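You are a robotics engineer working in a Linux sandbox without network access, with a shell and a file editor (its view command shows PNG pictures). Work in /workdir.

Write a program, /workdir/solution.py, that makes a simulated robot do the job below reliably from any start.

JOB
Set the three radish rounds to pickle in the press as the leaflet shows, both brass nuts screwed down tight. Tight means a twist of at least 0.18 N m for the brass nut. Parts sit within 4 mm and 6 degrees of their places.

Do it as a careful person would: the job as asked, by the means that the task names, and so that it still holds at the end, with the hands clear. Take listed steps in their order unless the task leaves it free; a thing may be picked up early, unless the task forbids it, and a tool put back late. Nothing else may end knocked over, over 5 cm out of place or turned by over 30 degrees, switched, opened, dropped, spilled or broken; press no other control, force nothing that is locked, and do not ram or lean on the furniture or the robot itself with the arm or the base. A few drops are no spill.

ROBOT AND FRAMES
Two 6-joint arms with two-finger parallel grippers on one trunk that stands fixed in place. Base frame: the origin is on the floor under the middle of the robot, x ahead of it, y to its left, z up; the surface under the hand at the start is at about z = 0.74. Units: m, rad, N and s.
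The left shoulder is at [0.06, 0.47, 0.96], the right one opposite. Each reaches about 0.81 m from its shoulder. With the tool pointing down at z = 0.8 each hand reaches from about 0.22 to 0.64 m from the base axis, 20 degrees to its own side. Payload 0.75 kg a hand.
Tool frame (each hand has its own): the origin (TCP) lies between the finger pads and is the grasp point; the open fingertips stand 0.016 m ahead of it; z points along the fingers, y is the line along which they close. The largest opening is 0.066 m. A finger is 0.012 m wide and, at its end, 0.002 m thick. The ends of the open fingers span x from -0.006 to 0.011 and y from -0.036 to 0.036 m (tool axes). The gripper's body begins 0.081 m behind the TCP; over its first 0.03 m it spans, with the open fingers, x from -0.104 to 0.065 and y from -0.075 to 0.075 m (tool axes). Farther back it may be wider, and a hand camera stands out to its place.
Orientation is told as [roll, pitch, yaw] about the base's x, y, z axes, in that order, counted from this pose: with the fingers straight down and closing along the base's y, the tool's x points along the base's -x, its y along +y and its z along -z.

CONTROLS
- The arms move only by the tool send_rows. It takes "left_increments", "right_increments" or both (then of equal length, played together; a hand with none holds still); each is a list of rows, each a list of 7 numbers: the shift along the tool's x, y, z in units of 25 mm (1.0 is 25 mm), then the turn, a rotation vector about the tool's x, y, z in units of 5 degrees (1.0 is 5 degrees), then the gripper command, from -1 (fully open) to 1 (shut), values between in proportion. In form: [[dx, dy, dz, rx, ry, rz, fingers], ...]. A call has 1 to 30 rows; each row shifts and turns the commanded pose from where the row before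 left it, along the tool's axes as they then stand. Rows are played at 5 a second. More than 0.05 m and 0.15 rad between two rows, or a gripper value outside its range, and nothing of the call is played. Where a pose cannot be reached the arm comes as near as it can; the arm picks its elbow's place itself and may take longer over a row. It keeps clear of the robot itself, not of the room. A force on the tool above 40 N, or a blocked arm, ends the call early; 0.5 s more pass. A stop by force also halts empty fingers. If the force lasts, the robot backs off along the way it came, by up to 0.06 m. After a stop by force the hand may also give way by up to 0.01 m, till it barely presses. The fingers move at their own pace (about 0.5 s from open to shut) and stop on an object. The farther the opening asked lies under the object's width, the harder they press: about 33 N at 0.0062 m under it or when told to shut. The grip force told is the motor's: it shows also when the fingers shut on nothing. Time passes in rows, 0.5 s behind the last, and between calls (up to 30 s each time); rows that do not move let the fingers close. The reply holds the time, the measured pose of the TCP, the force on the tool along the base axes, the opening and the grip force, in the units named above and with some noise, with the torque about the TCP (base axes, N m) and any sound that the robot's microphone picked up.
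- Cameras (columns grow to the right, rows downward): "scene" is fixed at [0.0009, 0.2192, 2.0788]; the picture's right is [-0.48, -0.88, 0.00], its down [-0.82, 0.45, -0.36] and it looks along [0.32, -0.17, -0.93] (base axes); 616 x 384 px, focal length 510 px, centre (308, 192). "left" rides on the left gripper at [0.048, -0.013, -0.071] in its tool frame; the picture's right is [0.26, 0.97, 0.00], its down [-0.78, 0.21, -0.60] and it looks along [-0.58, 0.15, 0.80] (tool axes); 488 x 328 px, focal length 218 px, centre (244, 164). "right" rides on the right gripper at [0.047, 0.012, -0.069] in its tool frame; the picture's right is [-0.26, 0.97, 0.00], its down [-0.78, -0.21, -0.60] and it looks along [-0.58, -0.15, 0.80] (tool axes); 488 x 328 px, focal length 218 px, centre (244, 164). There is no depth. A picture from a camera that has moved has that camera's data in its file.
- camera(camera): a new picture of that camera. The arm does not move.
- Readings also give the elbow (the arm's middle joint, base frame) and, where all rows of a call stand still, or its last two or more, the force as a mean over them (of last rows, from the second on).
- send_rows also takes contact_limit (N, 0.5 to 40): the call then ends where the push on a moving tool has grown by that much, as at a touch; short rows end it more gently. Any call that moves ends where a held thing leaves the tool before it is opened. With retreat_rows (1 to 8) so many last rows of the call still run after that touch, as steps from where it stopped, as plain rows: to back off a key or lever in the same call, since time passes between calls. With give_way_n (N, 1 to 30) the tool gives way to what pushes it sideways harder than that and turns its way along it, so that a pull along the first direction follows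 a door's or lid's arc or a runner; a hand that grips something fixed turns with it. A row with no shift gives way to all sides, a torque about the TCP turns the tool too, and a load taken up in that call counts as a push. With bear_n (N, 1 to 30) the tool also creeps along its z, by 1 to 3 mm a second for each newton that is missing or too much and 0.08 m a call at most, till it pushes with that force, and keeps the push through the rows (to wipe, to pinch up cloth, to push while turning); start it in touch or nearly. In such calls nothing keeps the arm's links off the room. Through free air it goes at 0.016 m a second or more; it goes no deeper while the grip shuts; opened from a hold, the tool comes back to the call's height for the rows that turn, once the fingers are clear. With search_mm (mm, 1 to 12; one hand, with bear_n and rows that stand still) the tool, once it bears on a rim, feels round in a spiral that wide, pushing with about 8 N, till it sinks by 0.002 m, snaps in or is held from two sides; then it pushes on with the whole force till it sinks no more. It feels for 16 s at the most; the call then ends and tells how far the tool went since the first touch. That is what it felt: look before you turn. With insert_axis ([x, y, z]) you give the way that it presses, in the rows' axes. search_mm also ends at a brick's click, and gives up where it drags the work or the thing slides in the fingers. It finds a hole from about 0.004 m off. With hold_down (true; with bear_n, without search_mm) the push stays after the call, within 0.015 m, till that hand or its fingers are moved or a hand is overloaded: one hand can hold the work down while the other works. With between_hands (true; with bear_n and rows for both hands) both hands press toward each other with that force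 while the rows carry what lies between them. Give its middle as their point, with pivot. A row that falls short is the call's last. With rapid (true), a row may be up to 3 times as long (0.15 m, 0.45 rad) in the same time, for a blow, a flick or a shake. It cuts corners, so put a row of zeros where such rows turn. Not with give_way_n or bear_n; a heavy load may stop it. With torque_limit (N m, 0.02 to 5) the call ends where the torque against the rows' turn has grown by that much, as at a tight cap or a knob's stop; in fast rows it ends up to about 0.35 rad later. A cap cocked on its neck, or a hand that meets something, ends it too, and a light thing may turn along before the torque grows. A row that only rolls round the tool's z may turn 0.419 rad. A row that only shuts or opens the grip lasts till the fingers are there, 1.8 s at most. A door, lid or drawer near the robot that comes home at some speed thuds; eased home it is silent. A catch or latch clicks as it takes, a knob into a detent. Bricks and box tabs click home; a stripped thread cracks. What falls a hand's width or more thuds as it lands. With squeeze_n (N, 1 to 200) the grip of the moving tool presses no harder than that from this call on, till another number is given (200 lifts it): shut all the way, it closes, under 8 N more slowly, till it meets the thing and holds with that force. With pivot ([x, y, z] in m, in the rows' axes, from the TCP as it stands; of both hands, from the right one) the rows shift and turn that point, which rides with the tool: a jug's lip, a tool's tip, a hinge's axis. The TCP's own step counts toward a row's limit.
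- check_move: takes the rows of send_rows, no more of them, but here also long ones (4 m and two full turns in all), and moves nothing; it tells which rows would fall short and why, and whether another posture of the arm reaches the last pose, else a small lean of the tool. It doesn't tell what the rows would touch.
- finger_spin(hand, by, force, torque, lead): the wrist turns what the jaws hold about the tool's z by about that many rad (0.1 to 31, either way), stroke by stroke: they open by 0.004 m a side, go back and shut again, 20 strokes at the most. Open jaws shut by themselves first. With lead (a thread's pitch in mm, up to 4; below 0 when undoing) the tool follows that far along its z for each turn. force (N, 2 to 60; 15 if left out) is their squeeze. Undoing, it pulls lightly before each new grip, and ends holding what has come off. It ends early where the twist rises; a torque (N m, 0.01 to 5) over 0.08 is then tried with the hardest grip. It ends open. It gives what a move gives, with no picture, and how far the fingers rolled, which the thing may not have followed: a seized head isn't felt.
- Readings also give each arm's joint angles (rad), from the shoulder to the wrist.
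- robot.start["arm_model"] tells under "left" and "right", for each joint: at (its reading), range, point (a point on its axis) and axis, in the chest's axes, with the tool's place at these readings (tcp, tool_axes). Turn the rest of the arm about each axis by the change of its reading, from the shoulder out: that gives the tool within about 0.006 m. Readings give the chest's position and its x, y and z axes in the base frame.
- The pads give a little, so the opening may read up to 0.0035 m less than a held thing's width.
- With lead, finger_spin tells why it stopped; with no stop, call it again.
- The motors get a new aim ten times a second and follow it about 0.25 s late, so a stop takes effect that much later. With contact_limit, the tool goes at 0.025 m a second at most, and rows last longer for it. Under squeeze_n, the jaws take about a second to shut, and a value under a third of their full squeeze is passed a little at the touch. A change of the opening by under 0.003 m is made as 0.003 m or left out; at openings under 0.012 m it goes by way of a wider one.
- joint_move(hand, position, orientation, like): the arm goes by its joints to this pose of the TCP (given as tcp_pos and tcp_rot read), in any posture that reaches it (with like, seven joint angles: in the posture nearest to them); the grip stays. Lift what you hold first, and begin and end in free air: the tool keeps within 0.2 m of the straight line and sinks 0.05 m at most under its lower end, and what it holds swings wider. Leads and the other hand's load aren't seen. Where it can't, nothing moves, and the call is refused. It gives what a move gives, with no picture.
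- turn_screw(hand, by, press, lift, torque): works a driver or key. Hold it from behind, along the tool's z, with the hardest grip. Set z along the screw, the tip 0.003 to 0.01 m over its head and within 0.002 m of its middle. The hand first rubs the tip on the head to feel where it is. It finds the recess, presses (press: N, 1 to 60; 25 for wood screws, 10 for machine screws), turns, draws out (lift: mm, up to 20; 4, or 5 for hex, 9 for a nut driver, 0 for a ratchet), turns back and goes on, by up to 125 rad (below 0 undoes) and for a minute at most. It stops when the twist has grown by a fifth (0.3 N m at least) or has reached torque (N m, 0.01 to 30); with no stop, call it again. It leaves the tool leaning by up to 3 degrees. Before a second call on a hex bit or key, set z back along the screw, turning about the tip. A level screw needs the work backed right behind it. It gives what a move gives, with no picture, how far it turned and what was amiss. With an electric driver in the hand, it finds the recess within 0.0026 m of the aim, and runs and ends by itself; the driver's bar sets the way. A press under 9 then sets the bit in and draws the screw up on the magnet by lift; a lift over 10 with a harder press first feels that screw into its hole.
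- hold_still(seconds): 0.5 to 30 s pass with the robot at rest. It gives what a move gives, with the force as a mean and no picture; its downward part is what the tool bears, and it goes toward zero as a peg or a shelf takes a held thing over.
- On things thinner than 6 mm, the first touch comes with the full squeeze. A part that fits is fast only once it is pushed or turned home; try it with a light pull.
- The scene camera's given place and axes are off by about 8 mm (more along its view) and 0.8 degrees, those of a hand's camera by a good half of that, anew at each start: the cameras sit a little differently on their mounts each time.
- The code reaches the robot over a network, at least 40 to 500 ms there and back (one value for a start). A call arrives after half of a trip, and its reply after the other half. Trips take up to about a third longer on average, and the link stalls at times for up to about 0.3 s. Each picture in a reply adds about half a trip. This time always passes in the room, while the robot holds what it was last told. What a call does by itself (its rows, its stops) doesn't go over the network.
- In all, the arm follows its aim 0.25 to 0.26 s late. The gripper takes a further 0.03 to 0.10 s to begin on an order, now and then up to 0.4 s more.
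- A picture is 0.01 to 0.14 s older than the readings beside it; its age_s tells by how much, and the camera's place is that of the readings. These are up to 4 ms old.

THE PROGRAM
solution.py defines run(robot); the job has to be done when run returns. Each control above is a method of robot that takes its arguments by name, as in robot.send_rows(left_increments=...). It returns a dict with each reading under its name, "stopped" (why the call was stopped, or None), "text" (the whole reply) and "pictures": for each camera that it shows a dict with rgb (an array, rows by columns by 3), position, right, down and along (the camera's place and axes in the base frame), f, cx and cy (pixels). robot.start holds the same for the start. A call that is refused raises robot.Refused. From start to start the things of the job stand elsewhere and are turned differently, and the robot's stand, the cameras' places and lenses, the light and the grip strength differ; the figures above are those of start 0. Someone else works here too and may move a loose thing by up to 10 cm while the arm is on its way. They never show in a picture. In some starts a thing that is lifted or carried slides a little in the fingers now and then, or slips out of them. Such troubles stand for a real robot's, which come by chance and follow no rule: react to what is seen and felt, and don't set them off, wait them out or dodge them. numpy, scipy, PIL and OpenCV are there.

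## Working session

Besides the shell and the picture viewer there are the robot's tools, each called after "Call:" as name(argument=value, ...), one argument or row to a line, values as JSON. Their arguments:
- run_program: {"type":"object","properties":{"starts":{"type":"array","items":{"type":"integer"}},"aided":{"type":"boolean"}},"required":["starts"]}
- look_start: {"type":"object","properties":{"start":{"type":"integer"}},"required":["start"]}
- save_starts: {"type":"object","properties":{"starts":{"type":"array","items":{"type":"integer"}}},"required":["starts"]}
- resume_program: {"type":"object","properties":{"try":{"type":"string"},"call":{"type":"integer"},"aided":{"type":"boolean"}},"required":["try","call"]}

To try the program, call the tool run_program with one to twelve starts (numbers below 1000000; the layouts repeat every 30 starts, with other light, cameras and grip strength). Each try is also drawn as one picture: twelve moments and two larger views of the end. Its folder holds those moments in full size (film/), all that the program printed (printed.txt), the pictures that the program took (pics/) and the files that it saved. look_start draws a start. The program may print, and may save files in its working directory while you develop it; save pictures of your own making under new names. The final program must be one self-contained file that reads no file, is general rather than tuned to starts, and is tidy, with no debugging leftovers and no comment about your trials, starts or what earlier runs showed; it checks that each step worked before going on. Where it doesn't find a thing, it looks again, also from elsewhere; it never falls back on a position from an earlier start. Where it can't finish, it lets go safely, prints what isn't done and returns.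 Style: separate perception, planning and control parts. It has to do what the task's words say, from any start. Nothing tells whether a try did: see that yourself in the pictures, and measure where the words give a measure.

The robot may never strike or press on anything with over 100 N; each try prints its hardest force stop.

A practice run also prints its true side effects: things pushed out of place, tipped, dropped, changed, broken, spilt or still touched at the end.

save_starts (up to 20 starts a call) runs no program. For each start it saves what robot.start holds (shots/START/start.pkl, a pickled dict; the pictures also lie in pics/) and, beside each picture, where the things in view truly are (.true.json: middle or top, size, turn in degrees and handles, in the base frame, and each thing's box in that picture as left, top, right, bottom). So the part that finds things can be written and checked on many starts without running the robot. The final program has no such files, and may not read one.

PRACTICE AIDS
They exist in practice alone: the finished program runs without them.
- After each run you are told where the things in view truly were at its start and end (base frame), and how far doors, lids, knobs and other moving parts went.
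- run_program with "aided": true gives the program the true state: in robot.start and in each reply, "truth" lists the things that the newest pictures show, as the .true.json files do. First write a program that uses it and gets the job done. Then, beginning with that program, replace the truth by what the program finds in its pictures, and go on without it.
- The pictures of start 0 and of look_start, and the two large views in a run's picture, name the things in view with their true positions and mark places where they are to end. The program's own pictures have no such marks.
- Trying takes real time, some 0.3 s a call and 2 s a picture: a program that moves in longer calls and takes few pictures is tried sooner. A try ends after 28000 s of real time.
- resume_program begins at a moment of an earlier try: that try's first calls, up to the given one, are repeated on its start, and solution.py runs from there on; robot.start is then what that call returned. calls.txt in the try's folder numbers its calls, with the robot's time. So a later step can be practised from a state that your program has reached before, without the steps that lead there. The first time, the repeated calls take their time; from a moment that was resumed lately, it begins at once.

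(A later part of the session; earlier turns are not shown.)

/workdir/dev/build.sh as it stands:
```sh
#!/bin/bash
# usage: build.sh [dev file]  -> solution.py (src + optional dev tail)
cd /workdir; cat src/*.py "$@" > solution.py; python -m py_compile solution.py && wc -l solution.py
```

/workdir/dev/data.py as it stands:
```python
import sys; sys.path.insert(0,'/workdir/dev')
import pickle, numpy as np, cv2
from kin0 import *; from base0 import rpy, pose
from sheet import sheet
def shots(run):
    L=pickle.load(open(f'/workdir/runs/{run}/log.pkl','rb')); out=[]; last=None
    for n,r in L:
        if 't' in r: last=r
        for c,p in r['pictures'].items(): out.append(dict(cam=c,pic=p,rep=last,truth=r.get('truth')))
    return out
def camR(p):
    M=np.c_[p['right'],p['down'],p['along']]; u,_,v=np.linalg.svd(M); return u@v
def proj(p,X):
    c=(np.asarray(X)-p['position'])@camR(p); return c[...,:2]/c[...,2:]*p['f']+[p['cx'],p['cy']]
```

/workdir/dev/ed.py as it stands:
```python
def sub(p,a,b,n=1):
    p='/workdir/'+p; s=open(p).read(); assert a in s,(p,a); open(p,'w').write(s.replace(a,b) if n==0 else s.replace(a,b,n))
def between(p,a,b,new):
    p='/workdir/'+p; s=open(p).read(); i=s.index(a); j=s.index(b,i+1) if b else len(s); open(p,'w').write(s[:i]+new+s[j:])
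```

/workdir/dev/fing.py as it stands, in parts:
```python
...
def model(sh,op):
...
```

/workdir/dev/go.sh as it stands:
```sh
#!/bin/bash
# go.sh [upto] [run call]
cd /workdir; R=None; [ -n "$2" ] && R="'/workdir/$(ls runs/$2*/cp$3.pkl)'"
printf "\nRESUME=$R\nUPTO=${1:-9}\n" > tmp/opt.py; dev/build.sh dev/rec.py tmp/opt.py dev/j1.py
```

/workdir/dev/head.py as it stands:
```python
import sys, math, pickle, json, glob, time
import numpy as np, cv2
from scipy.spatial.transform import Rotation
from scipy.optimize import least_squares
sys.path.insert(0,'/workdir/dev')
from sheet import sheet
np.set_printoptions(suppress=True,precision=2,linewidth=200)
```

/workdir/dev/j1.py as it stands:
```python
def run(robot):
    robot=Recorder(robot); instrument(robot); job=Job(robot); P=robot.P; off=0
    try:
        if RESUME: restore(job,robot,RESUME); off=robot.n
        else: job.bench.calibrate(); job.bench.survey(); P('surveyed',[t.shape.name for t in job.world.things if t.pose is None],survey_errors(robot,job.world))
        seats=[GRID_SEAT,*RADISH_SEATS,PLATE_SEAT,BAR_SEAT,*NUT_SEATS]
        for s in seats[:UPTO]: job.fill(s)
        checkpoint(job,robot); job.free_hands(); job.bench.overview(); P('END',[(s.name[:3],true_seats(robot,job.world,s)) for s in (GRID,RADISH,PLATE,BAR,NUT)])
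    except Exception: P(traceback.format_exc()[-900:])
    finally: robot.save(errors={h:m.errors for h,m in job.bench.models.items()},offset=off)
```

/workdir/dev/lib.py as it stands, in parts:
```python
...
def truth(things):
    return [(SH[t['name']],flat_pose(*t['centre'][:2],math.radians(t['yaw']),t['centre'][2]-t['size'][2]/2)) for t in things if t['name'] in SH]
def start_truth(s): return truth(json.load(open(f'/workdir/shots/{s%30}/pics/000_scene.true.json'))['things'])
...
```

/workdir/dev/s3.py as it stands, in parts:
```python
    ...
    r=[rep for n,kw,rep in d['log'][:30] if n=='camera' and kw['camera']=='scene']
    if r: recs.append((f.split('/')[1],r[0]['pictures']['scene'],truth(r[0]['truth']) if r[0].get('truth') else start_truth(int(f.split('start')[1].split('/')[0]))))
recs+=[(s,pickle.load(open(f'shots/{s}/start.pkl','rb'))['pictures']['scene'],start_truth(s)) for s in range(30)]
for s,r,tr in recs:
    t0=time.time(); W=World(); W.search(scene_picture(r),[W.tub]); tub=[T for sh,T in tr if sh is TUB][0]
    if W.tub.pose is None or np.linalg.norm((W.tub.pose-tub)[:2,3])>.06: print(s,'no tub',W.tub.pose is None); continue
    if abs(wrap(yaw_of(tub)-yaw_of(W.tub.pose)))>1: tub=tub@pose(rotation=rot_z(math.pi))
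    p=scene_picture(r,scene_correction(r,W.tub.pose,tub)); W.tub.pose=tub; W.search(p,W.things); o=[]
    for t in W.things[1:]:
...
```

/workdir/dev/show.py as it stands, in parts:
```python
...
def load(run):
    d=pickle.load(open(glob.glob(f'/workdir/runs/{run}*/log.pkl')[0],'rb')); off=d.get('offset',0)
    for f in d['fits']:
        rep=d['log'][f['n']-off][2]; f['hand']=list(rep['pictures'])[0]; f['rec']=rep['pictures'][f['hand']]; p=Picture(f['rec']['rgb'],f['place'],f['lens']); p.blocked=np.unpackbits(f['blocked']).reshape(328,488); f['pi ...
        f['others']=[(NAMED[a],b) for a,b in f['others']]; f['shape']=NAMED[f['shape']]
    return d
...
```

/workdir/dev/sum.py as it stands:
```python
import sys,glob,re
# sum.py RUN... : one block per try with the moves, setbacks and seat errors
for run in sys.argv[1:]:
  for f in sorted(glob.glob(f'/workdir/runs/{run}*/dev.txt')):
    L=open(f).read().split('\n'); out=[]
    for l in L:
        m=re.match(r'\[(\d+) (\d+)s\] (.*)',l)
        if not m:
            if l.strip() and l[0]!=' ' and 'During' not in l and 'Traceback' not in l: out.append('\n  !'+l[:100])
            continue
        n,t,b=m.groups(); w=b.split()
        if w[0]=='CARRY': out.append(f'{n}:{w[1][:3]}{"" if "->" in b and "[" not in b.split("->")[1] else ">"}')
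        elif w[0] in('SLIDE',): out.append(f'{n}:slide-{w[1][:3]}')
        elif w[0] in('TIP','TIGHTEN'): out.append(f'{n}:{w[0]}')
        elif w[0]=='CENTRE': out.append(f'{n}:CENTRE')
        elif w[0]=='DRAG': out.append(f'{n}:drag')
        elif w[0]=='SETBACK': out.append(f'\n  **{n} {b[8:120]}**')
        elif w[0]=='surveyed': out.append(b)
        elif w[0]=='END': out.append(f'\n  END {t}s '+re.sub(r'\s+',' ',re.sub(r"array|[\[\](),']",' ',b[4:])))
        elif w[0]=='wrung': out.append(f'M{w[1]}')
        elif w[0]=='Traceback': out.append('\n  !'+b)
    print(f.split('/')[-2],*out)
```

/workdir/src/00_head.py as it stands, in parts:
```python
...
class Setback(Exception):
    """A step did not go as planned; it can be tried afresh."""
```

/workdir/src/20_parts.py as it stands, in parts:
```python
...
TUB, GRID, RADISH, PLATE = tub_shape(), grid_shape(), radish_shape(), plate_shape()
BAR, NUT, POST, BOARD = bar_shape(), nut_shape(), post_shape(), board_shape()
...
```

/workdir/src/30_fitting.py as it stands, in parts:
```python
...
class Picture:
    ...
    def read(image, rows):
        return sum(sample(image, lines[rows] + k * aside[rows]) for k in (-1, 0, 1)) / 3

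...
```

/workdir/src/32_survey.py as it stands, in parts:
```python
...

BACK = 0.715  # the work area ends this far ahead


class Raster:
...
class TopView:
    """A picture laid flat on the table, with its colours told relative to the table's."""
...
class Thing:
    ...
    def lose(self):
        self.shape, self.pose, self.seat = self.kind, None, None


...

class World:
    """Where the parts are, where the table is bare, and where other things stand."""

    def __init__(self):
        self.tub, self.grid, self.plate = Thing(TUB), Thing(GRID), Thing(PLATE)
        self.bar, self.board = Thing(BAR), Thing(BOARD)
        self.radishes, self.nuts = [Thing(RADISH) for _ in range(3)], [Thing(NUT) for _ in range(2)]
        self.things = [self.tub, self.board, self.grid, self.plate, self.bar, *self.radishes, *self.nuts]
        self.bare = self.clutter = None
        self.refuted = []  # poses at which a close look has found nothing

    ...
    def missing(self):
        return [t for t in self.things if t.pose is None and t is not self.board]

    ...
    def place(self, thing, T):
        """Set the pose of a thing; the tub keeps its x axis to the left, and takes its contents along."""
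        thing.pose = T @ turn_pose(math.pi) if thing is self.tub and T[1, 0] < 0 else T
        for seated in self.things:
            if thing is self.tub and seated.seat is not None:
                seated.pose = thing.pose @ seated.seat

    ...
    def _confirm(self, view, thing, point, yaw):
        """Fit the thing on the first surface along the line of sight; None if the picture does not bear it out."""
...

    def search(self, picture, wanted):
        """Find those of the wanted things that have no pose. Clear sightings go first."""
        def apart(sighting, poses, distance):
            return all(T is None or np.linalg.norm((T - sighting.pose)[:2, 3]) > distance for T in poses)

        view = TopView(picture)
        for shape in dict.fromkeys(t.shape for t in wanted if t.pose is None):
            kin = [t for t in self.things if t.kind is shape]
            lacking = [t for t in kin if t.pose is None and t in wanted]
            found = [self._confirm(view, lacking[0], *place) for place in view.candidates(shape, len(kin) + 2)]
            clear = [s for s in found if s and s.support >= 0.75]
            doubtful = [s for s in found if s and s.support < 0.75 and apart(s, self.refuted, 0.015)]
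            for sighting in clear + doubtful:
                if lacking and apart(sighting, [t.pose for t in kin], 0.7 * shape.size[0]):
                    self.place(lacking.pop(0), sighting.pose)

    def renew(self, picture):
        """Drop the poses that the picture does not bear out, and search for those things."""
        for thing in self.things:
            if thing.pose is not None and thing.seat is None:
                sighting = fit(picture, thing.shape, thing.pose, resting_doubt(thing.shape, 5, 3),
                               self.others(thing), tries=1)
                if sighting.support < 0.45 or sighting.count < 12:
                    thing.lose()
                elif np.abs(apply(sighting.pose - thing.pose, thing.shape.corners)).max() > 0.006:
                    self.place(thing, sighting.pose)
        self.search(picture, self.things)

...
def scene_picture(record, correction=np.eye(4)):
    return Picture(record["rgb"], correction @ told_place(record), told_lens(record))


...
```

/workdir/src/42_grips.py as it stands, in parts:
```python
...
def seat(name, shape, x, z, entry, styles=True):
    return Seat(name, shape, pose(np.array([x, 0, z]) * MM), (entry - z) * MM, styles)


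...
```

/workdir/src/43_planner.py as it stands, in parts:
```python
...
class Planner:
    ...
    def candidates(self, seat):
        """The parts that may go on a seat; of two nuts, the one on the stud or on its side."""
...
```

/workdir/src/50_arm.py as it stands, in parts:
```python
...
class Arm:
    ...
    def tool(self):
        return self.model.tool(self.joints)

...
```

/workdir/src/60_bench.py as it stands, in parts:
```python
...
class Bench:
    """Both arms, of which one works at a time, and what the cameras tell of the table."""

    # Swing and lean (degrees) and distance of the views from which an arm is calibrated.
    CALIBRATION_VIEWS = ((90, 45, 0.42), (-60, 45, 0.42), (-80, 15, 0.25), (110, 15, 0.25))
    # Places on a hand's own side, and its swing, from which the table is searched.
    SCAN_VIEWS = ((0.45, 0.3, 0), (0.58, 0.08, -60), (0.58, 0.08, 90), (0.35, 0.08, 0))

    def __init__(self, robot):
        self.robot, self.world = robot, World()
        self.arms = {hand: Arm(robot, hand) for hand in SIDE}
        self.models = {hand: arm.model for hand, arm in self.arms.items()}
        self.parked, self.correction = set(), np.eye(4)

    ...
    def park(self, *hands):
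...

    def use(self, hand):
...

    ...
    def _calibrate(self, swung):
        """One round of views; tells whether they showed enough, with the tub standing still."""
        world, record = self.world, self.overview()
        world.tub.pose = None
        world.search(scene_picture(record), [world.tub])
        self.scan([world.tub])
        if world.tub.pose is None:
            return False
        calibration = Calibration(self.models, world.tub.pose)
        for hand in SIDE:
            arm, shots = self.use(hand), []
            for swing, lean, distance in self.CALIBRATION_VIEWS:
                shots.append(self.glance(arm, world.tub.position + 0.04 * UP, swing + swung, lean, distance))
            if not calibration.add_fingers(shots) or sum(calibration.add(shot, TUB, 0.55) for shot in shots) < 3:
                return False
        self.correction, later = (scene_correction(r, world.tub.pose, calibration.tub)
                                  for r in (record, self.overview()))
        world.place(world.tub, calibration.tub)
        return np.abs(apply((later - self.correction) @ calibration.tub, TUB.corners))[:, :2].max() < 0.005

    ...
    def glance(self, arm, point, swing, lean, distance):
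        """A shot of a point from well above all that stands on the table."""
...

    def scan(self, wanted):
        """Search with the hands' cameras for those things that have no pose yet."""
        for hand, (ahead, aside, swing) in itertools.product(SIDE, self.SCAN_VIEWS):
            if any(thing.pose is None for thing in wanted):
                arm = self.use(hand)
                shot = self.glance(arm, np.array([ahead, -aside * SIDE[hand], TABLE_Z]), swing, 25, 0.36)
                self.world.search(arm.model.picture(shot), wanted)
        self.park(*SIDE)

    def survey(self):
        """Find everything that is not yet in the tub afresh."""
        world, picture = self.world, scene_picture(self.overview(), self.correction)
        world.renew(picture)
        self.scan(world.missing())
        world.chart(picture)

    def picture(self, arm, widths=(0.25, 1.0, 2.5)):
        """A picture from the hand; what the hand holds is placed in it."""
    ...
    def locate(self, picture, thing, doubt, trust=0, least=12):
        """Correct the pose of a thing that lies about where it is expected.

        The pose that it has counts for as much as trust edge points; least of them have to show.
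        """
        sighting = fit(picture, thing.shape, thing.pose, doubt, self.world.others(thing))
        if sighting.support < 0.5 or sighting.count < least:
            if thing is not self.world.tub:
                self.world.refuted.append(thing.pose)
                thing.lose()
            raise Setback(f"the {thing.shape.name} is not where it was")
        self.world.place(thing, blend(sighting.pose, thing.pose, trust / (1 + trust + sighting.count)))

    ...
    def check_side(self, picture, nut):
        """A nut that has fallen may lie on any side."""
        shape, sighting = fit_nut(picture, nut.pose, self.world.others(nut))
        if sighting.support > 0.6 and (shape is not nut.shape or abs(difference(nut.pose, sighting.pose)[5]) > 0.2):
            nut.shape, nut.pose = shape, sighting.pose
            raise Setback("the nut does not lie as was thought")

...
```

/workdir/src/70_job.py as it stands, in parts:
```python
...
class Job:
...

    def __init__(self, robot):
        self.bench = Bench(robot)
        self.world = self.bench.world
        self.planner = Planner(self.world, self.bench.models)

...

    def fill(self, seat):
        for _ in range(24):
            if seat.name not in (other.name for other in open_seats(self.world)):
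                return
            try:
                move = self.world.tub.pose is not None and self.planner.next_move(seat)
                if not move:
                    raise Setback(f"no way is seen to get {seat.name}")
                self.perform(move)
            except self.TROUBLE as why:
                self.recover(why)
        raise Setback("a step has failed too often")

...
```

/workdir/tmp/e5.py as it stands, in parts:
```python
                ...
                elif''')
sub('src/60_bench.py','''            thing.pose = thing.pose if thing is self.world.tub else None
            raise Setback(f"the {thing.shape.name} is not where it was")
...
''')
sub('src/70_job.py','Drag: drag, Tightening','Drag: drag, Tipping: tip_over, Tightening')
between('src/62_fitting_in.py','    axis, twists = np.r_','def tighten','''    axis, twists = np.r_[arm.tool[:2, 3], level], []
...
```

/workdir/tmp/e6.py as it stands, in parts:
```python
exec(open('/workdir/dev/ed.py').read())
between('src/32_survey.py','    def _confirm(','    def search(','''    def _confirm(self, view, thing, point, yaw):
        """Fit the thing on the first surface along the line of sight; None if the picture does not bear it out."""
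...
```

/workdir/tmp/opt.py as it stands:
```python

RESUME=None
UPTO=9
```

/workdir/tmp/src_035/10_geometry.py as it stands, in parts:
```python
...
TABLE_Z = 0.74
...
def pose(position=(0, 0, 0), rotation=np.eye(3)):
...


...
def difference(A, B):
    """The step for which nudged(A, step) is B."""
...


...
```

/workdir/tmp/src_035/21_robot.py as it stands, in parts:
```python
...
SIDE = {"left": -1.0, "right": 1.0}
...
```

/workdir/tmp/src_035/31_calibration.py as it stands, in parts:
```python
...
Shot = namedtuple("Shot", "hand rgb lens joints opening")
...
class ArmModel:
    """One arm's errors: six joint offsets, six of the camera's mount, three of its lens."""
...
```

```bash
cd /workdir && cat > dev/v4.py <<'E'
exec(open('/workdir/dev/lib.py').read())
USE=[0,1,2,3,4,5]
for f in sorted(glob.glob('runs/044*/scan.pkl')):
    d=pickle.load(open(f,'rb')); s=int(f.split('start')[1].split('/')[0]); tr=start_truth(s); M={h:ArmModel(h) for h in SIDE}
    for h in SIDE: M[h].errors=d['errors'][h]
    W=World(); W.tub.pose=d['tub']; sp=scene_picture(d['scene'],d['correction']); W.search(sp,W.things); keep=[t.pose for t in W.things]
    views=[TopView(M[shot[0]].picture(Shot(*shot))) for j,(v,shot,_) in enumerate(d['shots']) if j%8 in USE]; print(s)
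    for shape in (RADISH,NUT,GRID,PLATE,BAR,TUB):
        for t,k in zip(W.things,keep): t.pose=None if t.kind is shape else k
        th=[t for t in W.things if t.kind is shape]; t0=time.time()
        found=[[x for x in (W._confirm(v,th[0],*c) for c in v.candidates(shape,len(th)+2)) if x] for v in views]
        ev=lambda x:sum(max((o.support**3 for o in seen if np.linalg.norm((o.pose-x.pose)[:2,3])<.015),default=0) for seen in found)
        out=[];got=[]
        for x in sorted(itertools.chain(*found),key=lambda x:-ev(x)):
            if all(np.linalg.norm((x.pose-g)[:2,3])>.03 for g in got):
                got.append(x.pose); e=min(np.linalg.norm((T-x.pose)[:2,3]) for sh,T in tr if sh is shape); out.append(f'{ev(x):.1f}'+(f'(e{e*1e3:.0f})' if e<.025 else f'F{(x.pose[:2,3]*100).round().astype(int)}'))
        print('  ',shape.name[:3],*out[:len(th)+3],f'{time.time()-t0:.1f}s')
E
python dev/v4.py
```

```text
17
   rad 8.6(e3) 6.1(e2) 3.5(e5) 0.7F[70 19] 0.4F[41 42] 0.4F[49  6] 3.7s
   nut 5.3(e2) 4.0(e2) 0.9F[47 59] 0.4F[56 57] 0.3F[60 63] 1.6s
   gri 7.8(e3) 2.0F[50 14] 1.0F[45 24] 0.7F[53 17] 6.8s
   pla 6.1(e4) 1.5F[58 -7] 0.6F[52 37] 0.5F[63 -9] 7.2s
   bar 6.1(e3) 2.1F[ 44 -22] 1.3F[47 -5] 0.5F[53 57] 6.6s
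   tub 5.3(e4) 0.1F[ 51 -11] 6.6s
29
   rad 5.2(e8) 4.9(e6) 3.3(e6) 0.9F[ 64 -60] 0.7F[50  9] 0.4F[42 42] 3.5s
   nut 3.8(e3) 3.5(e16) 0.6F[47 59] 0.5F[61 63] 0.3F[61 59] 1.7s
   gri 5.7(e3) 1.1F[40 18] 1.0F[47 26] 0.5F[43 17] 6.3s
   pla 5.4(e7) 0.7F[65  6] 0.6F[52 39] 0.6F[43 57] 6.5s
   bar 8.2(e7) 2.6F[45 -2] 1.2F[46 -6] 0.6F[51 57] 6.3s
   tub 8.8(e5) 0.1F[49 67] 6.6s
40
   rad 6.8(e6) 4.5(e5) 4.1(e5) 1.0F[ 50 -21] 1.0F[74 12] 0.6F[ 72 -25] 3.7s
   nut 3.6(e11) 3.1(e9) 0.5F[62 59] 0.3F[65 56] 0.3F[56 57] 1.9s
   gri 9.7(e5) 2.4F[65 12] 1.8F[54 14] 0.2F[55  9] 6.5s
   pla 7.0(e11) 0.9F[53 39] 0.7F[43 52] 0.6F[ 63 -14] 6.8s
   bar 5.2(e4) 1.6F[46 -8] 0.6F[ 40 -28] 0.5F[52 51] 6.6s
   tub 7.1(e8) 0.1F[ 51 -39] 6.6s
6
   rad 6.0(e10) 5.9(e10) 5.0(e8) 0.7F[73 12] 0.5F[50  8] 0.3F[ 72 -26] 3.6s
   nut 4.1(e5) 3.6(e5) 1.0F[47 60] 0.3F[60 62] 0.3F[59 58] 1.6s
   gri 5.9(e9) 1.7F[55 17] 1.3F[53 27] 0.7F[50 16] 6.4s
   pla 5.4(e8) 0.6F[51 55] 0.6F[61  0] 0.5F[42 58] 6.9s
   bar 7.9(e14) 1.3F[45 -2] 0.8F[ 45 -19] 0.4F[53 57] 6.4s
   tub 5.3(e7) 6.9s
69
   rad 8.8(e4) 5.8(e2) 5.3(e5) 0.8F[ 63 -55] 0.8F[49 -3] 0.6F[51 20] 3.8s
   nut 3.1(e4) 2.2(e4) 0.3F[47 67] 0.1F[37 65] 0.1F[42 65] 1.6s
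   gri 4.9(e4) 1.1F[42 30] 0.6F[53 32] 0.4F[43 35] 6.1s
   pla 7.0(e2) 0.6F[63 10] 0.6F[62  2] 0.4F[49 56] 7.4s
   bar 9.9(e5) 1.4F[54 -8] 1.3F[44 -8] 0.4F[47 65] 6.5s
   tub 6.8(e5) 0.1F[50 -3] 0.1F[55  3] 6.3s
```

```bash
cd /workdir && awk -F'[][ ]' '($2>=433 && $2<=441) || ($2>=181 && $2<=188)' runs/041_start13/dev.txt | cut -c1-160; awk -F'[][ ]' '($2>=600)' runs/041_start13/dev.txt | grep "roll\|wrung\|fingers 0" | cut -c1-250 | tail -32 | sed 's/array//g' | cut -c1-230
```

```text
[181 345s]    fit tub 0.95/145 [ 0.8  0.3 -0.7] [ 0.6 -0.4 -0.4] err [-3.   3.1 -1.1] yaw 1.3 tilt 0.8/0
[181 345s]    fit radis 0.91/65 [ 0.2 -0.2  0.2] [-0. -0. -0.] err [-4.1  3.5 -1. ] yaw 0.0 tilt 0.7/0
[181 345s]   SEAT est [ 0.2 -0.2  0.2] true [(array([ 0. , -1. , 27.5]), 0)]
[181 345s] CARRY radish round right lean -8 merit 4.1 [290.2 -32.2] -> a radish round in bay 1
[183 350s]    fit radis 0.19/13 [ 9.5 12.   2.1] [-0.  0.  0.] err [ 26.4 -49.5   1.6] yaw 0.0 tilt 0.0/0
[183 350s] SETBACK the radish round is not where it was
[188 361s] CARRY radish round right lean -8 merit 4.1 [284.6 -97.9] -> a radish round in bay 1
[433 764s]   SEAT est [0. 0. 0.] true [(array([-0.,  0., 90.]), 0)]
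[433 764s] CARRY nut right lean 0 merit 4.6 [ 572.7 -203.4] -> nut 1 screwed tight
[436 770s]    fit nut 0.86/53 [-0.1 -0.7  0.8] [ 0.   0.  14.3] err [-1.2  4.2 -0.4] yaw 0.0 tilt 0.0/0
[436 770s]    fit uptur 0.58/55 [-0.1 -0.9  2. ] [0.  0.  2.1] err [-1.3  4.4  2. ] yaw 0.0 tilt 0.0/0
[436 770s] SETBACK the nut does not lie as was thought
[441 782s] CARRY nut right lean 0 merit 4.6 [ 572.8 -202.8] -> nut 1 screwed tight
[666 1222s]    fingers 0 -> 28.0 29.9
[667 1224s]    roll 0.03 moved [ 0.1 -0.1 -0. ] q6 -2.32 lag 0.023 F [-1.1, -0.4, 2.2] M 0.25 open 28.3 |  [] | true [(([  1., 108., 106.]), 150.0, 0), (([  -1., -108.,  106.]), 83.0, 0), -91.0, ([0.83, 0.846], 0)]
[668 1224s]    roll 0.03 moved [ 0.1 -0.4  0.1] q6 -2.3 lag 0.023 F [-0.2, 0.0, 1.6] M 0.23 open 28.3 |  [] | true [(([  1., 108., 106.]), 150.0, 0), (([  -1., -108.,  106.]), 83.0, 0), -91.0, ([0.83, 0.846], 0)]
[669 1225s]    roll 0.03 moved [-0. -0. -0.] q6 -2.27 lag 0.023 F [-1.9, 0.4, 0.2] M 0.26 open 28.3 |  [] | true [(([  1., 108., 106.]), 150.0, 0), (([  -1., -108.,  106.]), 83.0, 0), -91.0, ([0.83, 0.846], 0)]
[670 1226s]    roll 0.03 moved [-0.  -0.   0.1] q6 -2.25 lag 0.023 F [-0.7, 1.0, -0.3] M 0.26 open 28.3 |  [] | true [(([  1., 108., 106.]), 149.0, 0), (([  -1., -108.,  106.]), 83.0, 0), -91.0, ([0.83, 0.846], 0)]
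[671 1227s]    roll 0.03 moved [ 0.  -0.2 -0. ] q6 -2.22 lag 0.023 F [-2.2, 0.9, 0.6] M 0.18 open 28.0 |  [] | true [(([  1., 108., 106.]), 149.0, 0), (([  -1., -108.,  106.]), 83.0, 0), -91.0, ([0.83, 0.846], 0)]
[672 1228s]    roll 0.03 moved [ 0.1 -0.  -0. ] q6 -2.2 lag 0.024 F [-1.7, 0.4, 0.3] M 0.21 open 28.0 |  [] | true [(([  1., 108., 106.]), 149.0, 0), (([  -1., -108.,  106.]), 83.0, 0), -91.0, ([0.83, 0.846], 0)]
[673 1229s]    roll 0.03 moved [0.  0.1 0. ] q6 -2.17 lag 0.022 F [-1.4, 0.8, -0.9] M 0.18 open 28.0 |  [] | true [(([  1., 108., 106.]), 149.0, 0), (([  -1., -108.,  106.]), 83.0, 0), -91.0, ([0.83, 0.846], 0)]
[674 1230s]    roll 0.03 moved [ 0.  -0.6  0.1] q6 -2.14 lag 0.017 F [1.8, -1.4, 4.8] M 0.09 open 28.0 |  [] | true [(([  1., 108., 106.]), 149.0, 0), (([  -1., -108.,  106.]), 83.0, 0), -91.0, ([0.83, 0.846], 0)]
[675 1231s]    roll 0.03 moved [-0.2  0.2  0. ] q6 -2.12 lag 0.025 F [-1.3, -0.6, 0.7] M 0.15 open 28.0 |  [] | true [(([  1., 108., 106.]), 149.0, 0), (([  -1., -108.,  106.]), 83.0, 0), -91.0, ([0.83, 0.846], 0)]
[676 1232s]    roll 0.03 moved [ 0.1  0.1 -0. ] q6 -2.1 lag 0.021 F [-1.4, 0.5, -0.2] M 0.08 open 27.8 |  [] | true [(([  1., 108., 106.]), 149.0, 0), (([  -1., -108.,  106.]), 83.0, 0), -91.0, ([0.83, 0.846], 0)]
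[677 1233s]    roll 0.03 moved [0.1 0.2 0.1] q6 -2.07 lag 0.02 F [-1.7, 0.3, 0.5] M 0.09 open 27.5 |  [] | true [(([  2., 108., 106.]), 149.0, 0), (([  -1., -108.,  106.]), 83.0, 0), -91.0, ([0.83, 0.846], 0)]
[678 1234s]    roll 0.03 moved [ 0.1  0.2 -0.2] q6 -2.05 lag 0.024 F [-0.8, 0.1, 0.0] M 0.18 open 27.5 |  [] | true [(([  2., 108., 106.]), 149.0, 0), (([  -1., -108.,  106.]), 83.0, 0), -91.0, ([0.83, 0.846], 0)]
[679 1235s]    roll 0.03 moved [0. 0. 0.] q6 -2.03 lag 0.027 F [-1.5, 0.0, -0.2] M 0.26 open 27.5 |  [] | true [(([  2., 108., 106.]), 149.0, 0), (([  -1., -108.,  106.]), 83.0, 0), -91.0, ([0.83, 0.846], 0)]
[680 1236s]    roll 0.03 moved [ 0.1  0.1 -0. ] q6 -2.0 lag 0.03 F [-1.5, 1.1, 0.7] M 0.31 open 27.5 |  [] | true [(([  2., 108., 106.]), 149.0, 0), (([  -1., -108.,  106.]), 83.0, 0), -91.0, ([0.83, 0.846], 0)]
[680 1236s] wrung 0.25
[683 1239s]    fingers 0 -> 28.0 29.8
[684 1240s]    roll 0.03 moved [ 0.1 -0.2 -0. ] q6 -2.34 lag 0.028 F [-0.5, -0.5, 2.0] M 0.29 open 28.0 |  [] | true [(([  2., 108., 106.]), 149.0, 0), (([  -1., -108.,  106.]), 83.0, 0), -91.0, ([0.83, 0.846], 0)]
[685 1241s]    roll 0.03 moved [-0.1 -0.4 -0.1] q6 -2.32 lag 0.026 F [2.0, -1.1, 4.5] M 0.3 open 28.0 |  [] | true [(([  2., 108., 106.]), 148.0, 0), (([  -1., -108.,  106.]), 83.0, 0), -91.0, ([0.83, 0.846], 0)]
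[686 1242s]    roll 0.03 moved [-0.1  0.1 -0. ] q6 -2.29 lag 0.028 F [-1.8, 0.6, 0.3] M 0.33 open 28.3 |  [] | true [(([  2., 108., 106.]), 148.0, 0), (([  -1., -108.,  106.]), 83.0, 0), -91.0, ([0.83, 0.846], 0)]
[687 1243s]    roll 0.03 moved [-0. -0. -0.] q6 -2.27 lag 0.031 F [-2.1, 1.2, 1.4] M 0.32 open 28.3 |  [] | true [(([  2., 108., 106.]), 148.0, 0), (([  -1., -108.,  106.]), 83.0, 0), -91.0, ([0.83, 0.846], 0)]
[688 1244s]    roll 0.03 moved [0.1 0.  0. ] q6 -2.24 lag 0.028 F [-1.7, 0.7, -0.4] M 0.24 open 28.3 |  [] | true [(([  1., 108., 106.]), 148.0, 0), (([  -2., -108.,  106.]), 83.0, 0), -91.0, ([0.83, 0.846], 0)]
[689 1245s]    roll 0.03 moved [-0.  0. -0.] q6 -2.22 lag 0.03 F [-1.8, 0.5, 0.1] M 0.25 open 28.3 |  [] | true [(([  1., 108., 106.]), 148.0, 0), (([  -2., -108.,  106.]), 83.0, 0), -91.0, ([0.83, 0.846], 0)]
[690 1246s]    roll 0.03 moved [ 0.1 -0.  -0. ] q6 -2.2 lag 0.031 F [-1.8, 0.2, 0.3] M 0.26 open 28.0 |  [] | true [(([  1., 108., 106.]), 148.0, 0), (([  -2., -108.,  106.]), 83.0, 0), -91.0, ([0.83, 0.846], 0)]
[691 1246s]    roll 0.03 moved [0.  0.1 0. ] q6 -2.16 lag 0.025 F [-1.7, 1.1, -0.2] M 0.21 open 28.0 |  [] | true [(([  1., 108., 106.]), 147.0, 0), (([  -2., -108.,  106.]), 83.0, 0), -91.0, ([0.83, 0.846], 0)]
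[692 1247s]    roll 0.03 moved [ 0.  -0.3 -0. ] q6 -2.14 lag 0.022 F [-1.3, 1.2, -0.4] M 0.18 open 28.0 |  [] | true [(([  1., 108., 106.]), 147.0, 0), (([  -2., -108.,  106.]), 83.0, 0), -91.0, ([0.83, 0.846], 0)]
[693 1248s]    roll 0.03 moved [ 0.1  0.1 -0. ] q6 -2.11 lag 0.021 F [-1.6, 0.3, 0.2] M 0.17 open 28.0 |  [] | true [(([  1., 108., 106.]), 147.0, 0), (([  -2., -108.,  106.]), 83.0, 0), -91.0, ([0.83, 0.846], 0)]
[694 1249s]    roll 0.03 moved [0.2 0.1 0. ] q6 -2.09 lag 0.02 F [0.9, -0.8, 4.7] M 0.08 open 27.8 |  [] | true [(([  1., 108., 106.]), 147.0, 0), (([  -2., -108.,  106.]), 83.0, 0), -91.0, ([0.83, 0.846], 0)]
[695 1250s]    roll 0.03 moved [-0.2  0.3  0.1] q6 -2.06 lag 0.02 F [-3.3, 3.5, 0.0] M 0.06 open 27.8 |  [] | true [(([  1., 108., 106.]), 147.0, 0), (([  -2., -108.,  106.]), 83.0, 0), -91.0, ([0.83, 0.846], 0)]
[696 1251s]    roll 0.03 moved [ 0.3 -0.3 -0. ] q6 -2.04 lag 0.022 F [-0.2, -0.7, 3.8] M 0.06 open 27.5 |  [] | true [(([  1., 108., 106.]), 147.0, 0), (([  -2., -108.,  106.]), 83.0, 0), -91.0, ([0.83, 0.846], 0)]
[697 1252s]    roll 0.03 moved [-0.1  0.1  0. ] q6 -2.01 lag 0.023 F [-1.4, 1.0, 0.8] M 0.19 open 27.5 |  [] | true [(([  1., 108., 106.]), 147.0, 0), (([  -2., -108.,  106.]), 83.0, 0), -91.0, ([0.83, 0.846], 0)]
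[697 1252s] wrung 0.32
```

```bash
cd /workdir && cat > tmp/e.py <<'E'
exec(open('/workdir/dev/ed.py').read())
between('src/32_survey.py','    def search(self','    def renew','''    def search(self, pictures, wanted):
        """Find those of the wanted things that have no pose; the best attested sightings go first."""
        views = [TopView(picture) for picture in pictures]
        for shape in dict.fromkeys(t.shape for t in wanted if t.pose is None):
            kin = [t for t in self.things if t.kind is shape]
            lacking = [t for t in kin if t.pose is None and t in wanted]
            found = [[sighting for place in view.candidates(shape, len(kin) + 2)
                      if (sighting := self._confirm(view, lacking[0], *place))] for view in views]
            rated = [(evidence(sighting.pose, found), sighting.pose) for sighting in itertools.chain(*found)]
            for weight, T in sorted(rated, key=lambda pair: -min(pair[0], CLEAR * len(views))):
                least = CLEAR if any(gap(T, other) < 0.015 for other in self.refuted) else FAINT
                if (lacking and weight > least * math.sqrt(len(views))
                        and all(t.pose is None or gap(T, t.pose) > 0.7 * shape.size[0] for t in kin)):
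                    self.place(lacking.pop(0), T)

    def refute(self, thing):
        """Forget where a thing is; only clear evidence puts it there again."""
        self.refuted.append(thing.pose)
        thing.lose()

''')
sub('src/32_survey.py','''        self.search(picture, self.things)''','''        self.search([picture], self.things)''')
sub('src/32_survey.py','''class World:''','''def evidence(T, found):
    """How well the sightings, a list for each picture, bear out that a thing lies at T."""
    return sum(max((s.support ** 3 * math.exp(-(gap(s.pose, T) / 0.018) ** 2) for s in sightings), default=0)
               for sightings in found)


class World:''')
sub('src/32_survey.py','''BACK = 0.715  # the work area ends this far ahead
''','''BACK = 0.715  # the work area ends this far ahead
CLEAR, FAINT = 0.42, 0.09  # the evidence that one picture gives of a thing
''')
sub('src/32_survey.py','''  # poses at which a close look has found nothing''','''  # poses at which a thing was wrongly thought to lie''')
sub('src/60_bench.py','''                self.world.refuted.append(thing.pose)
                thing.lose()''','''                self.world.refute(thing)''')
between('src/60_bench.py','    # Places on a hand','    def __init__','''    # Places on a hand's own side, with its swing and lean, from which the table is searched.
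    SCAN_VIEWS = ((0.4, 0.3, -30, 0), (0.5, 0.2, -30, 0), (0.6, 0.2, -90, 15),
                  (0.3, 0.1, -30, 0), (0.5, 0.2, 30, 0), (0.4, 0.1, 90, 0))

''')
between('src/60_bench.py','''        for hand, (ahead, aside, swing) in''','    def survey','''        if all(thing.pose is not None for thing in wanted):
            return
        pictures = []
        for hand, (ahead, aside, swing, lean) in itertools.product(SIDE, self.SCAN_VIEWS):
            arm, point = self.use(hand), np.array([ahead, -aside * SIDE[hand], TABLE_Z])
            pictures.append(arm.model.picture(self.glance(arm, point, swing, lean, 0.42)))
        self.park(*SIDE)
        self.world.search(pictures, wanted)

''')
sub('src/60_bench.py','world.search(scene_picture(record), [world.tub])','world.search([scene_picture(record)], [world.tub])')
sub('src/60_bench.py','''        if sighting.support > 0.6 and (shape is not nut.shape or abs(difference(nut.pose, sighting.pose)[5]) > 0.2):''','''        turned = shape.symmetry and abs(difference(nut.pose, sighting.pose)[5]) > 0.2
        if sighting.support > 0.6 and (shape is not nut.shape or turned):''')
sub('src/70_job.py','''                if not move:
''','''                if not move:
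                    for thing in self.planner.candidates(seat):
                        self.world.refute(thing)
''')
E
python tmp/e.py; grep -n "gap" src/*.py | grep -v "gaps\|stand_gap" | cut -c1-140; sed -n 1,108p src/10_geometry.py | grep -n "^def " 
```

```text
src/32_survey.py:166:    return sum(max((s.support ** 3 * math.exp(-(gap(s.pose, T) / 0.018) ** 2) for s in sightings), default=0)
src/32_survey.py:251:                least = CLEAR if any(gap(T, other) < 0.015 for other in self.refuted) else FAINT
src/32_survey.py:253:                        and all(t.pose is None or gap(T, t.pose) > 0.7 * shape.size[0] for t in kin)):
src/42_grips.py:73:    gap = (thing.seat - seat.pose)[:3, 3]
src/42_grips.py:74:    return (np.linalg.norm(gap[:2]) < min(0.0025 + 0.0005 * thing.attempts, 0.0045)
src/42_grips.py:75:            and abs(gap[2]) < 0.006 and tilt_of(thing.seat) < math.radians(5))
src/43_planner.py:82:        for gap, cost in ((0.016, 0.0), (0.007, 0.6)):
src/43_planner.py:83:            opening = GRIPS[thing.shape].width + gap
src/50_arm.py:121:        gap = wrist_of(goal) - wrist_of(forward(self.hand, kept))
src/50_arm.py:122:        bend = gap[2] / lever[2] if abs(gap[2]) > 0.0015 else 0.0
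src/50_arm.py:123:        if np.linalg.norm(gap - bend * lever) < 0.0025 and abs(gap[2]) < 0.007:
src/50_arm.py:130:        gap = self.tool[:3, 3] - goal[:3, 3]
src/50_arm.py:131:        return np.linalg.norm(gap[:2]), gap[2], rot_log(self.tool[:3, :3] @ goal[:3, :3].T)[2]
src/61_skills.py:68:def release(arm, gap):
src/61_skills.py:72:    arm.set_fingers(GRIPS[thing.shape].width + gap)
src/62_fitting_in.py:56:def leave(bench, arm, seat, gap):
src/62_fitting_in.py:59:    depth = release(arm, gap)
10:def matrices(rows):
15:def rot_y(a):
20:def rot_z(a):
25:def rot_exp(vector):
29:def rot_log(matrix):
33:def pose(position=(0, 0, 0), rotation=np.eye(3)):
39:def flat_pose(x, y, yaw, z=TABLE_Z):
43:def turn_pose(yaw):
47:def inverse(T):
51:def apply(T, points):
55:def apply_all(poses, points):
59:def shifted(T, offset):
66:def raised(T, height):
70:def nudged(T, step):
75:def difference(A, B):
81:def blend(A, B, share):
85:def yaw_of(T):
89:def tilt_of(T):
93:def wrap(angle, period=2 * math.pi):
97:def unit(vectors):
102:def heading(angle):
106:def spread(shift_mm, turn_deg):
```

```bash
cd /workdir && cat > tmp/e.py <<'E'
exec(open('/workdir/dev/ed.py').read())
sub('src/32_survey.py','gap(','apart(',0)
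sub('src/10_geometry.py','def blend(A, B, share):','''def apart(A, B):
    """The level distance between two poses."""
    return np.linalg.norm((A - B)[:2, 3])


def blend(A, B, share):''')
sub('src/70_job.py','''                    for thing in self.planner.candidates(seat):
                        self.world.refute(thing)
                    raise Setback(f"no way is seen to get {seat.name}")
''','''                    self.give_up_on(seat)
''')
sub('src/70_job.py','''    def fill(self, seat):''','''    def give_up_on(self, seat):
        """Parts that cannot be got at may have been misread, so they are sought afresh."""
        for thing in self.planner.candidates(seat) if self.world.tub.pose is not None else ():
            if thing.seat is None:
                self.world.refute(thing)
        raise Setback(f"no way is seen to get {seat.name}")

    def fill(self, seat):''')
sub('dev/s3.py','W.search(scene_picture(r),[W.tub])','W.search([scene_picture(r)],[W.tub])')
sub('dev/s3.py','W.search(p,W.things)','W.search([p],W.things)')
sub('dev/s3.py',"recs+=[(s,pickle","0 and [(s,pickle")
sub('dev/s3.py',"truth(r[0]['truth']) if r[0].get('truth') else ","")
E
python tmp/e.py; python dev/s3.py; cat > dev/v5.py <<'E'
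exec(open('/workdir/dev/lib.py').read())
for f in sorted(glob.glob('runs/044*/scan.pkl')):
    d=pickle.load(open(f,'rb')); s=int(f.split('start')[1].split('/')[0]); tr=start_truth(s); M={h:ArmModel(h) for h in SIDE}
    for h in SIDE: M[h].errors=d['errors'][h]
    W=World(); W.tub.pose=d['tub']; t0=time.time()
    W.search([M[shot[0]].picture(Shot(*shot)) for j,(v,shot,_) in enumerate(d['shots']) if j%8<6],W.missing())
    print(s,[(t.shape.name[:2],None if t.pose is None else round(min(np.linalg.norm((T-t.pose)[:2,3]) for sh,T in tr if sh is t.shape)*1e3)) for t in W.things[1:]],round(time.time()-t0))
print([(M[x[1][0]].tool(x[1][3])[:3,3]*100).round().astype(int).tolist() for x in d['shots'][:6]])
E
echo; python dev/v5.py
```

```text
032_start0 | 032_start1 | 032_start2 | 032_start3 | 035_start0 | 035_start3 | 035_start5 | 035_start8 | 036_start0 | 036_start1 | 036_start5 | 037_start1 | 037_start2 | 037_start4 | 037_start6 | 039_start10 | 039_start11 | 039_start7 | 039_start9 | 041_start12 | 041_start13 | 041_start14 | 041_start29 ra- ra- ra- | 
17 [('cu', None), ('gr', 3), ('pl', 6), ('ba', 3), ('ra', 2), ('ra', 7), ('ra', 5), ('nu', 2), ('nu', 4)] 29
29 [('cu', None), ('gr', 3), ('pl', 11), ('ba', 7), ('ra', 3), ('ra', 10), ('ra', 4), ('nu', 12), ('nu', 10)] 28
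40 [('cu', None), ('gr', 5), ('pl', 11), ('ba', 7), ('ra', 6), ('ra', 3), ('ra', 6), ('nu', 8), ('nu', 9)] 29
6 [('cu', None), ('gr', 9), ('pl', 8), ('ba', 14), ('ra', 10), ('ra', 10), ('ra', 6), ('nu', 4), ('nu', 5)] 26
69 [('cu', None), ('gr', 5), ('pl', 8), ('ba', 5), ('ra', 4), ('ra', 5), ('ra', 2), ('nu', 2), ('nu', 3)] 26
[[44, 25, 107], [33, 27, 107], [43, 17, 107], [43, 18, 107], [22, 11, 107], [52, 16, 107]]
```

```bash
cd /workdir && dev/go.sh 9
```

```text
2606 solution.py
```

Call:
run_program(
  starts=[29,15,16,17],
  aided=true,
)

```text
start 29: the program ran to its end; ended at 1185 s after 661 calls; force stops 0; side effects: none; picture: runs/045_start29/film.png
truly, at the start (base frame, m): radish round middle [0.328, 0.064, 0.755], turned 49.0 degrees; radish round middle [0.367, -0.306, 0.751], turned 39.0 degrees; radish round middle [0.314, -0.023, 0.755], turned 60.0 degrees; press tub middle [0.49, -0.02, 0.799], turned -90.0 degrees; drain grid middle [0.434, 0.224, 0.751], turned -136.0 degrees; pressing plate middle [0.634, 0.002, 0.76], turned -104.0 degrees; cross bar middle [0.559, -0.211, 0.748], turned -5.0 degrees; brass nut middle [0.534, -0.321, 0.749], turned 13.0 degrees; brass nut middle [0.645, -0.311, 0.749], turned -161.0 degrees; small cutting board middle [0.365, -0.041, 0.743], turned -82.0 degrees; noodle chute middle [0.497, 0.348, 0.764], turned 180.0 degrees; thumb nut middle [0.437, -0.53, 0.75], turned -90.0 degrees; noodle chute middle [0.497, 0.418, 0.764], turned 180.0 degrees; fan guard middle [0.607, -0.545, 0.774], turned -90.0 degrees
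truly, at the end (base frame, m): press tub middle [0.476, -0.013, 0.799], turned -89.0 degrees; drain grid middle [0.476, -0.015, 0.774], turned -90.0 degrees; pressing plate middle [0.475, -0.013, 0.809], turned -90.0 degrees; cross bar middle [0.476, -0.013, 0.838], turned 91.0 degrees; brass nut middle [0.477, -0.121, 0.855], turned 12.0 degrees; brass nut middle [0.474, 0.095, 0.855], turned -80.0 degrees; thumb nut middle [0.437, -0.61, 0.75], turned -90.0 degrees; thumb nut middle [0.437, -0.53, 0.75], turned -90.0 degrees; post rack middle [0.502, 0.562, 0.751], turned -90.0 degrees; noodle chute middle [0.497, 0.488, 0.764], turned 180.0 degrees; noodle chute middle [0.497, 0.418, 0.764], turned 180.0 degrees; fan guard middle [0.607, -0.545, 0.774], turned -90.0 degrees; noodle chute middle [0.497, 0.348, 0.764], turned 180.0 degrees

start 15: the program ran to its end; ended at 1061 s after 629 calls; force stops 0; side effects: none; picture: runs/045_start15/film.png
truly, at the start (base frame, m): radish round middle [0.342, 0.139, 0.755], turned -78.0 degrees; radish round middle [0.445, 0.34, 0.751], turned 68.0 degrees; radish round middle [0.327, -0.089, 0.751], turned -53.0 degrees; press tub middle [0.498, 0.041, 0.799], turned 89.0 degrees; drain grid middle [0.586, 0.314, 0.751], turned -16.0 degrees; pressing plate middle [0.64, 0.105, 0.76], turned 85.0 degrees; cross bar middle [0.504, -0.133, 0.748], turned 2.0 degrees; brass nut middle [0.444, -0.2, 0.749], turned -175.0 degrees; brass nut middle [0.395, -0.22, 0.749], turned -18.0 degrees; small cutting board middle [0.37, 0.062, 0.743], turned -101.0 degrees; thumb nut middle [0.437, -0.43, 0.75], turned -90.0 degrees; noodle chute middle [0.497, 0.448, 0.764], turned 180.0 degrees
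truly, at the end (base frame, m): press tub middle [0.48, 0.004, 0.799], turned 90.0 degrees; pressing plate middle [0.48, 0.004, 0.809], turned 91.0 degrees; cross bar middle [0.481, 0.005, 0.838], turned 90.0 degrees; brass nut middle [0.479, 0.112, 0.855], turned -84.0 degrees; brass nut middle [0.481, -0.104, 0.855], turned 114.0 degrees; short post middle [0.367, 0.662, 0.771], turned -90.0 degrees; noodle chute middle [0.497, 0.588, 0.764], turned 180.0 degrees; noodle chute middle [0.497, 0.518, 0.764], turned 180.0 degrees; thumb nut middle [0.437, -0.43, 0.75], turned -90.0 degrees; post rack middle [0.502, 0.662, 0.751], turned -90.0 degrees; noodle chute middle [0.497, 0.448, 0.764], turned 180.0 degrees

start 16: the program ran to its end; ended at 1045 s after 638 calls; force stops 0; side effects: none; picture: runs/045_start16/film.png
truly, at the start (base frame, m): radish round middle [0.315, -0.075, 0.751], turned 90.0 degrees; radish round middle [0.372, 0.252, 0.751], turned 112.0 degrees; radish round middle [0.313, 0.041, 0.756], turned 65.0 degrees; press tub middle [0.502, 0.027, 0.799], turned -98.0 degrees; drain grid middle [0.522, 0.31, 0.751], turned 113.0 degrees; pressing plate middle [0.635, 0.015, 0.76], turned -90.0 degrees; cross bar middle [0.517, -0.158, 0.748], turned -178.0 degrees; brass nut middle [0.565, -0.241, 0.749], turned 109.0 degrees; brass nut middle [0.342, -0.147, 0.749], turned 52.0 degrees; small cutting board middle [0.348, 0.054, 0.743], turned -73.0 degrees; thumb nut middle [0.437, -0.43, 0.75], turned -90.0 degrees; thumb nut middle [0.437, -0.51, 0.75], turned -90.0 degrees; fan guard middle [0.607, -0.445, 0.774], turned -90.0 degrees; noodle chute middle [0.497, 0.448, 0.764], turned 180.0 degrees
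truly, at the end (base frame, m): press tub middle [0.477, 0.018, 0.799], turned -87.0 degrees; pressing plate middle [0.478, 0.017, 0.809], turned -87.0 degrees; cross bar middle [0.478, 0.019, 0.838], turned -87.0 degrees; brass nut middle [0.483, -0.09, 0.855], turned 94.0 degrees; brass nut middle [0.472, 0.126, 0.855], turned -19.0 degrees; short post middle [0.367, 0.662, 0.771], turned -90.0 degrees; short post middle [0.412, 0.662, 0.771], turned -90.0 degrees; medium post middle [0.457, 0.662, 0.791], turned -90.0 degrees; thumb nut middle [0.437, -0.51, 0.75], turned -90.0 degrees; medium post middle [0.502, 0.662, 0.791], turned -90.0 degrees; thumb nut middle [0.437, -0.43, 0.75], turned -90.0 degrees; noodle chute middle [0.497, 0.588, 0.764], turned 180.0 degrees; tall post middle [0.547, 0.662, 0.811], turned -90.0 degrees; noodle chute middle [0.497, 0.518, 0.764], turned 180.0 degrees; post rack middle [0.502, 0.662, 0.751], turned -90.0 degrees; noodle chute middle [0.497, 0.448, 0.764], turned 180.0 degrees
Starting the step afresh: the radish round is not where it was.
Starting the step afresh: the left arm stopped short (stopped in row 5 (left hand): the held thing left the tool; the commanded pose is now the measured one).
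Starting the step afresh: the right arm stopped short (stopped in row 4 (right hand): the held thing left the tool; the commanded pose is now the measured one).

start 17: the program ran to its end; ended at 1363 s after 758 calls; force stops 0; side effects: none; picture: runs/045_start17/film.png
truly, at the start (base frame, m): radish round middle [0.341, -0.007, 0.755], turned 126.0 degrees; radish round middle [0.354, 0.186, 0.751], turned -79.0 degrees; radish round middle [0.387, -0.135, 0.757], turned 146.0 degrees; press tub middle [0.511, -0.055, 0.799], turned -92.0 degrees; drain grid middle [0.479, 0.19, 0.751], turned 115.0 degrees; pressing plate middle [0.625, -0.03, 0.76], turned -90.0 degrees; cross bar middle [0.497, -0.22, 0.748], turned 0.0 degrees; brass nut middle [0.604, -0.3, 0.749], turned 44.0 degrees; brass nut middle [0.512, -0.266, 0.749], turned -4.0 degrees; small cutting board middle [0.38, -0.035, 0.743], turned -102.0 degrees; noodle chute middle [0.497, 0.348, 0.764], turned 180.0 degrees; thumb nut middle [0.437, -0.53, 0.75], turned -90.0 degrees; noodle chute middle [0.497, 0.418, 0.764], turned 180.0 degrees
truly, at the end (base frame, m): press tub middle [0.5, -0.007, 0.799], turned -89.0 degrees; drain grid middle [0.502, -0.008, 0.774], turned -89.0 degrees; pressing plate middle [0.499, -0.008, 0.809], turned -89.0 degrees; cross bar middle [0.501, -0.007, 0.838], turned 91.0 degrees; brass nut middle [0.503, -0.115, 0.855], turned 96.0 degrees; brass nut middle [0.497, 0.101, 0.855], turned 132.0 degrees; short post middle [0.412, 0.562, 0.771], turned -90.0 degrees; medium post middle [0.457, 0.562, 0.791], turned -90.0 degrees; thumb nut middle [0.437, -0.61, 0.75], turned -90.0 degrees; thumb nut middle [0.437, -0.53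, 0.75], turned -90.0 degrees; medium post middle [0.502, 0.562, 0.791], turned -90.0 degrees; tall post middle [0.547, 0.562, 0.811], turned -90.0 degrees; post rack middle [0.502, 0.562, 0.751], turned -90.0 degrees; noodle chute middle [0.497, 0.488, 0.764], turned 180.0 degrees; tall post middle [0.592, 0.562, 0.811], turned -90.0 degrees; noodle chute middle [0.497, 0.418, 0.764], turned 180.0 degrees
```

```bash
cd /workdir; python dev/sum.py 045
```

```text
045_start15 surveyed [] [2, -1, 4, 2, 2, 4, 4, 3, 1, 1] 25:bar> 53:drag 76:drag 99:gri 138:rad 180:rad 218:rad> 243:rad 282:nut> 309:slide-pla 331:pla 368:bar 406:nut M0.06 M0.34 526:nut M0.34 
  END 1061s  gri rad pla 0. 0. 49. 0 bar 1. -1. 90. 0 nut 108. 1. 107.2 0 -108. -1. 107.2 0 
045_start16 surveyed [] [9, -1, 10, 12, 10, 7, 6, 7, 12, 9] 25:drag 46:gri 85:rad 127:rad 
  **132 the radish round is not where it was** 137:rad 176:rad> 202:rad 
  **215 the left arm stopped short (stopped in row 5 (left hand): the held thing left the tool; the commanded pose is no** 224:rad 261:nut> 289:nut> 
  **300 the right arm stopped short (stopped in row 4 (right hand): the held thing left the tool; the commanded pose is ** 309:nut> 332:slide-pla 353:pla 386:bar 423:nut M0.09 M0.33 540:nut M0.36 
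  END 1045s  gri rad pla -1.1 -0.9 49. 0 bar 0.9 -1.1 90. 0 nut -108.2 -0.3 107.2 0 108.1 -0.7 107.2 0 
045_start17 surveyed [] [4, -1, 5, 3, 4, 6, 4, 6, 3, 4] 24:slide-cut 40:gri> 65:drag 86:gri 128:rad> 155:rad 195:CENTRE 200:rad> 226:rad 268:rad 308:nut> 334:slide-pla 354:slide-pla 374:pla> 403:pla 441:bar 492:nut M0.04 M0.37 623:nut M0.09 M0.34 
  END 1362s  gri -1. -2. 22.5 0 rad pla -1. 1. 49. 0 bar -0. -1. 90. 0 nut -108. -1.1 107.2 0 108. 1.1 107.2 0 
045_start29 surveyed [] [8, -1, 5, 8, 9, 5, 3, 10, 12, 10] 51:drag 71:drag 93:gri 138:rad 179:rad> 204:rad 240:rad> 265:rad 301:nut> 328:slide-pla 348:slide-pla 367:pla 401:bar 436:nut M0.1 M0.28 M0.31 560:nut M0.33 
  END 1184s  gri -2. 0. 22.5 0 rad pla 0. 1. 49. 0 bar 0. 0. 90. 0 nut -108. 0.9 107.2 0 108. 0.1 107.2 0 
```

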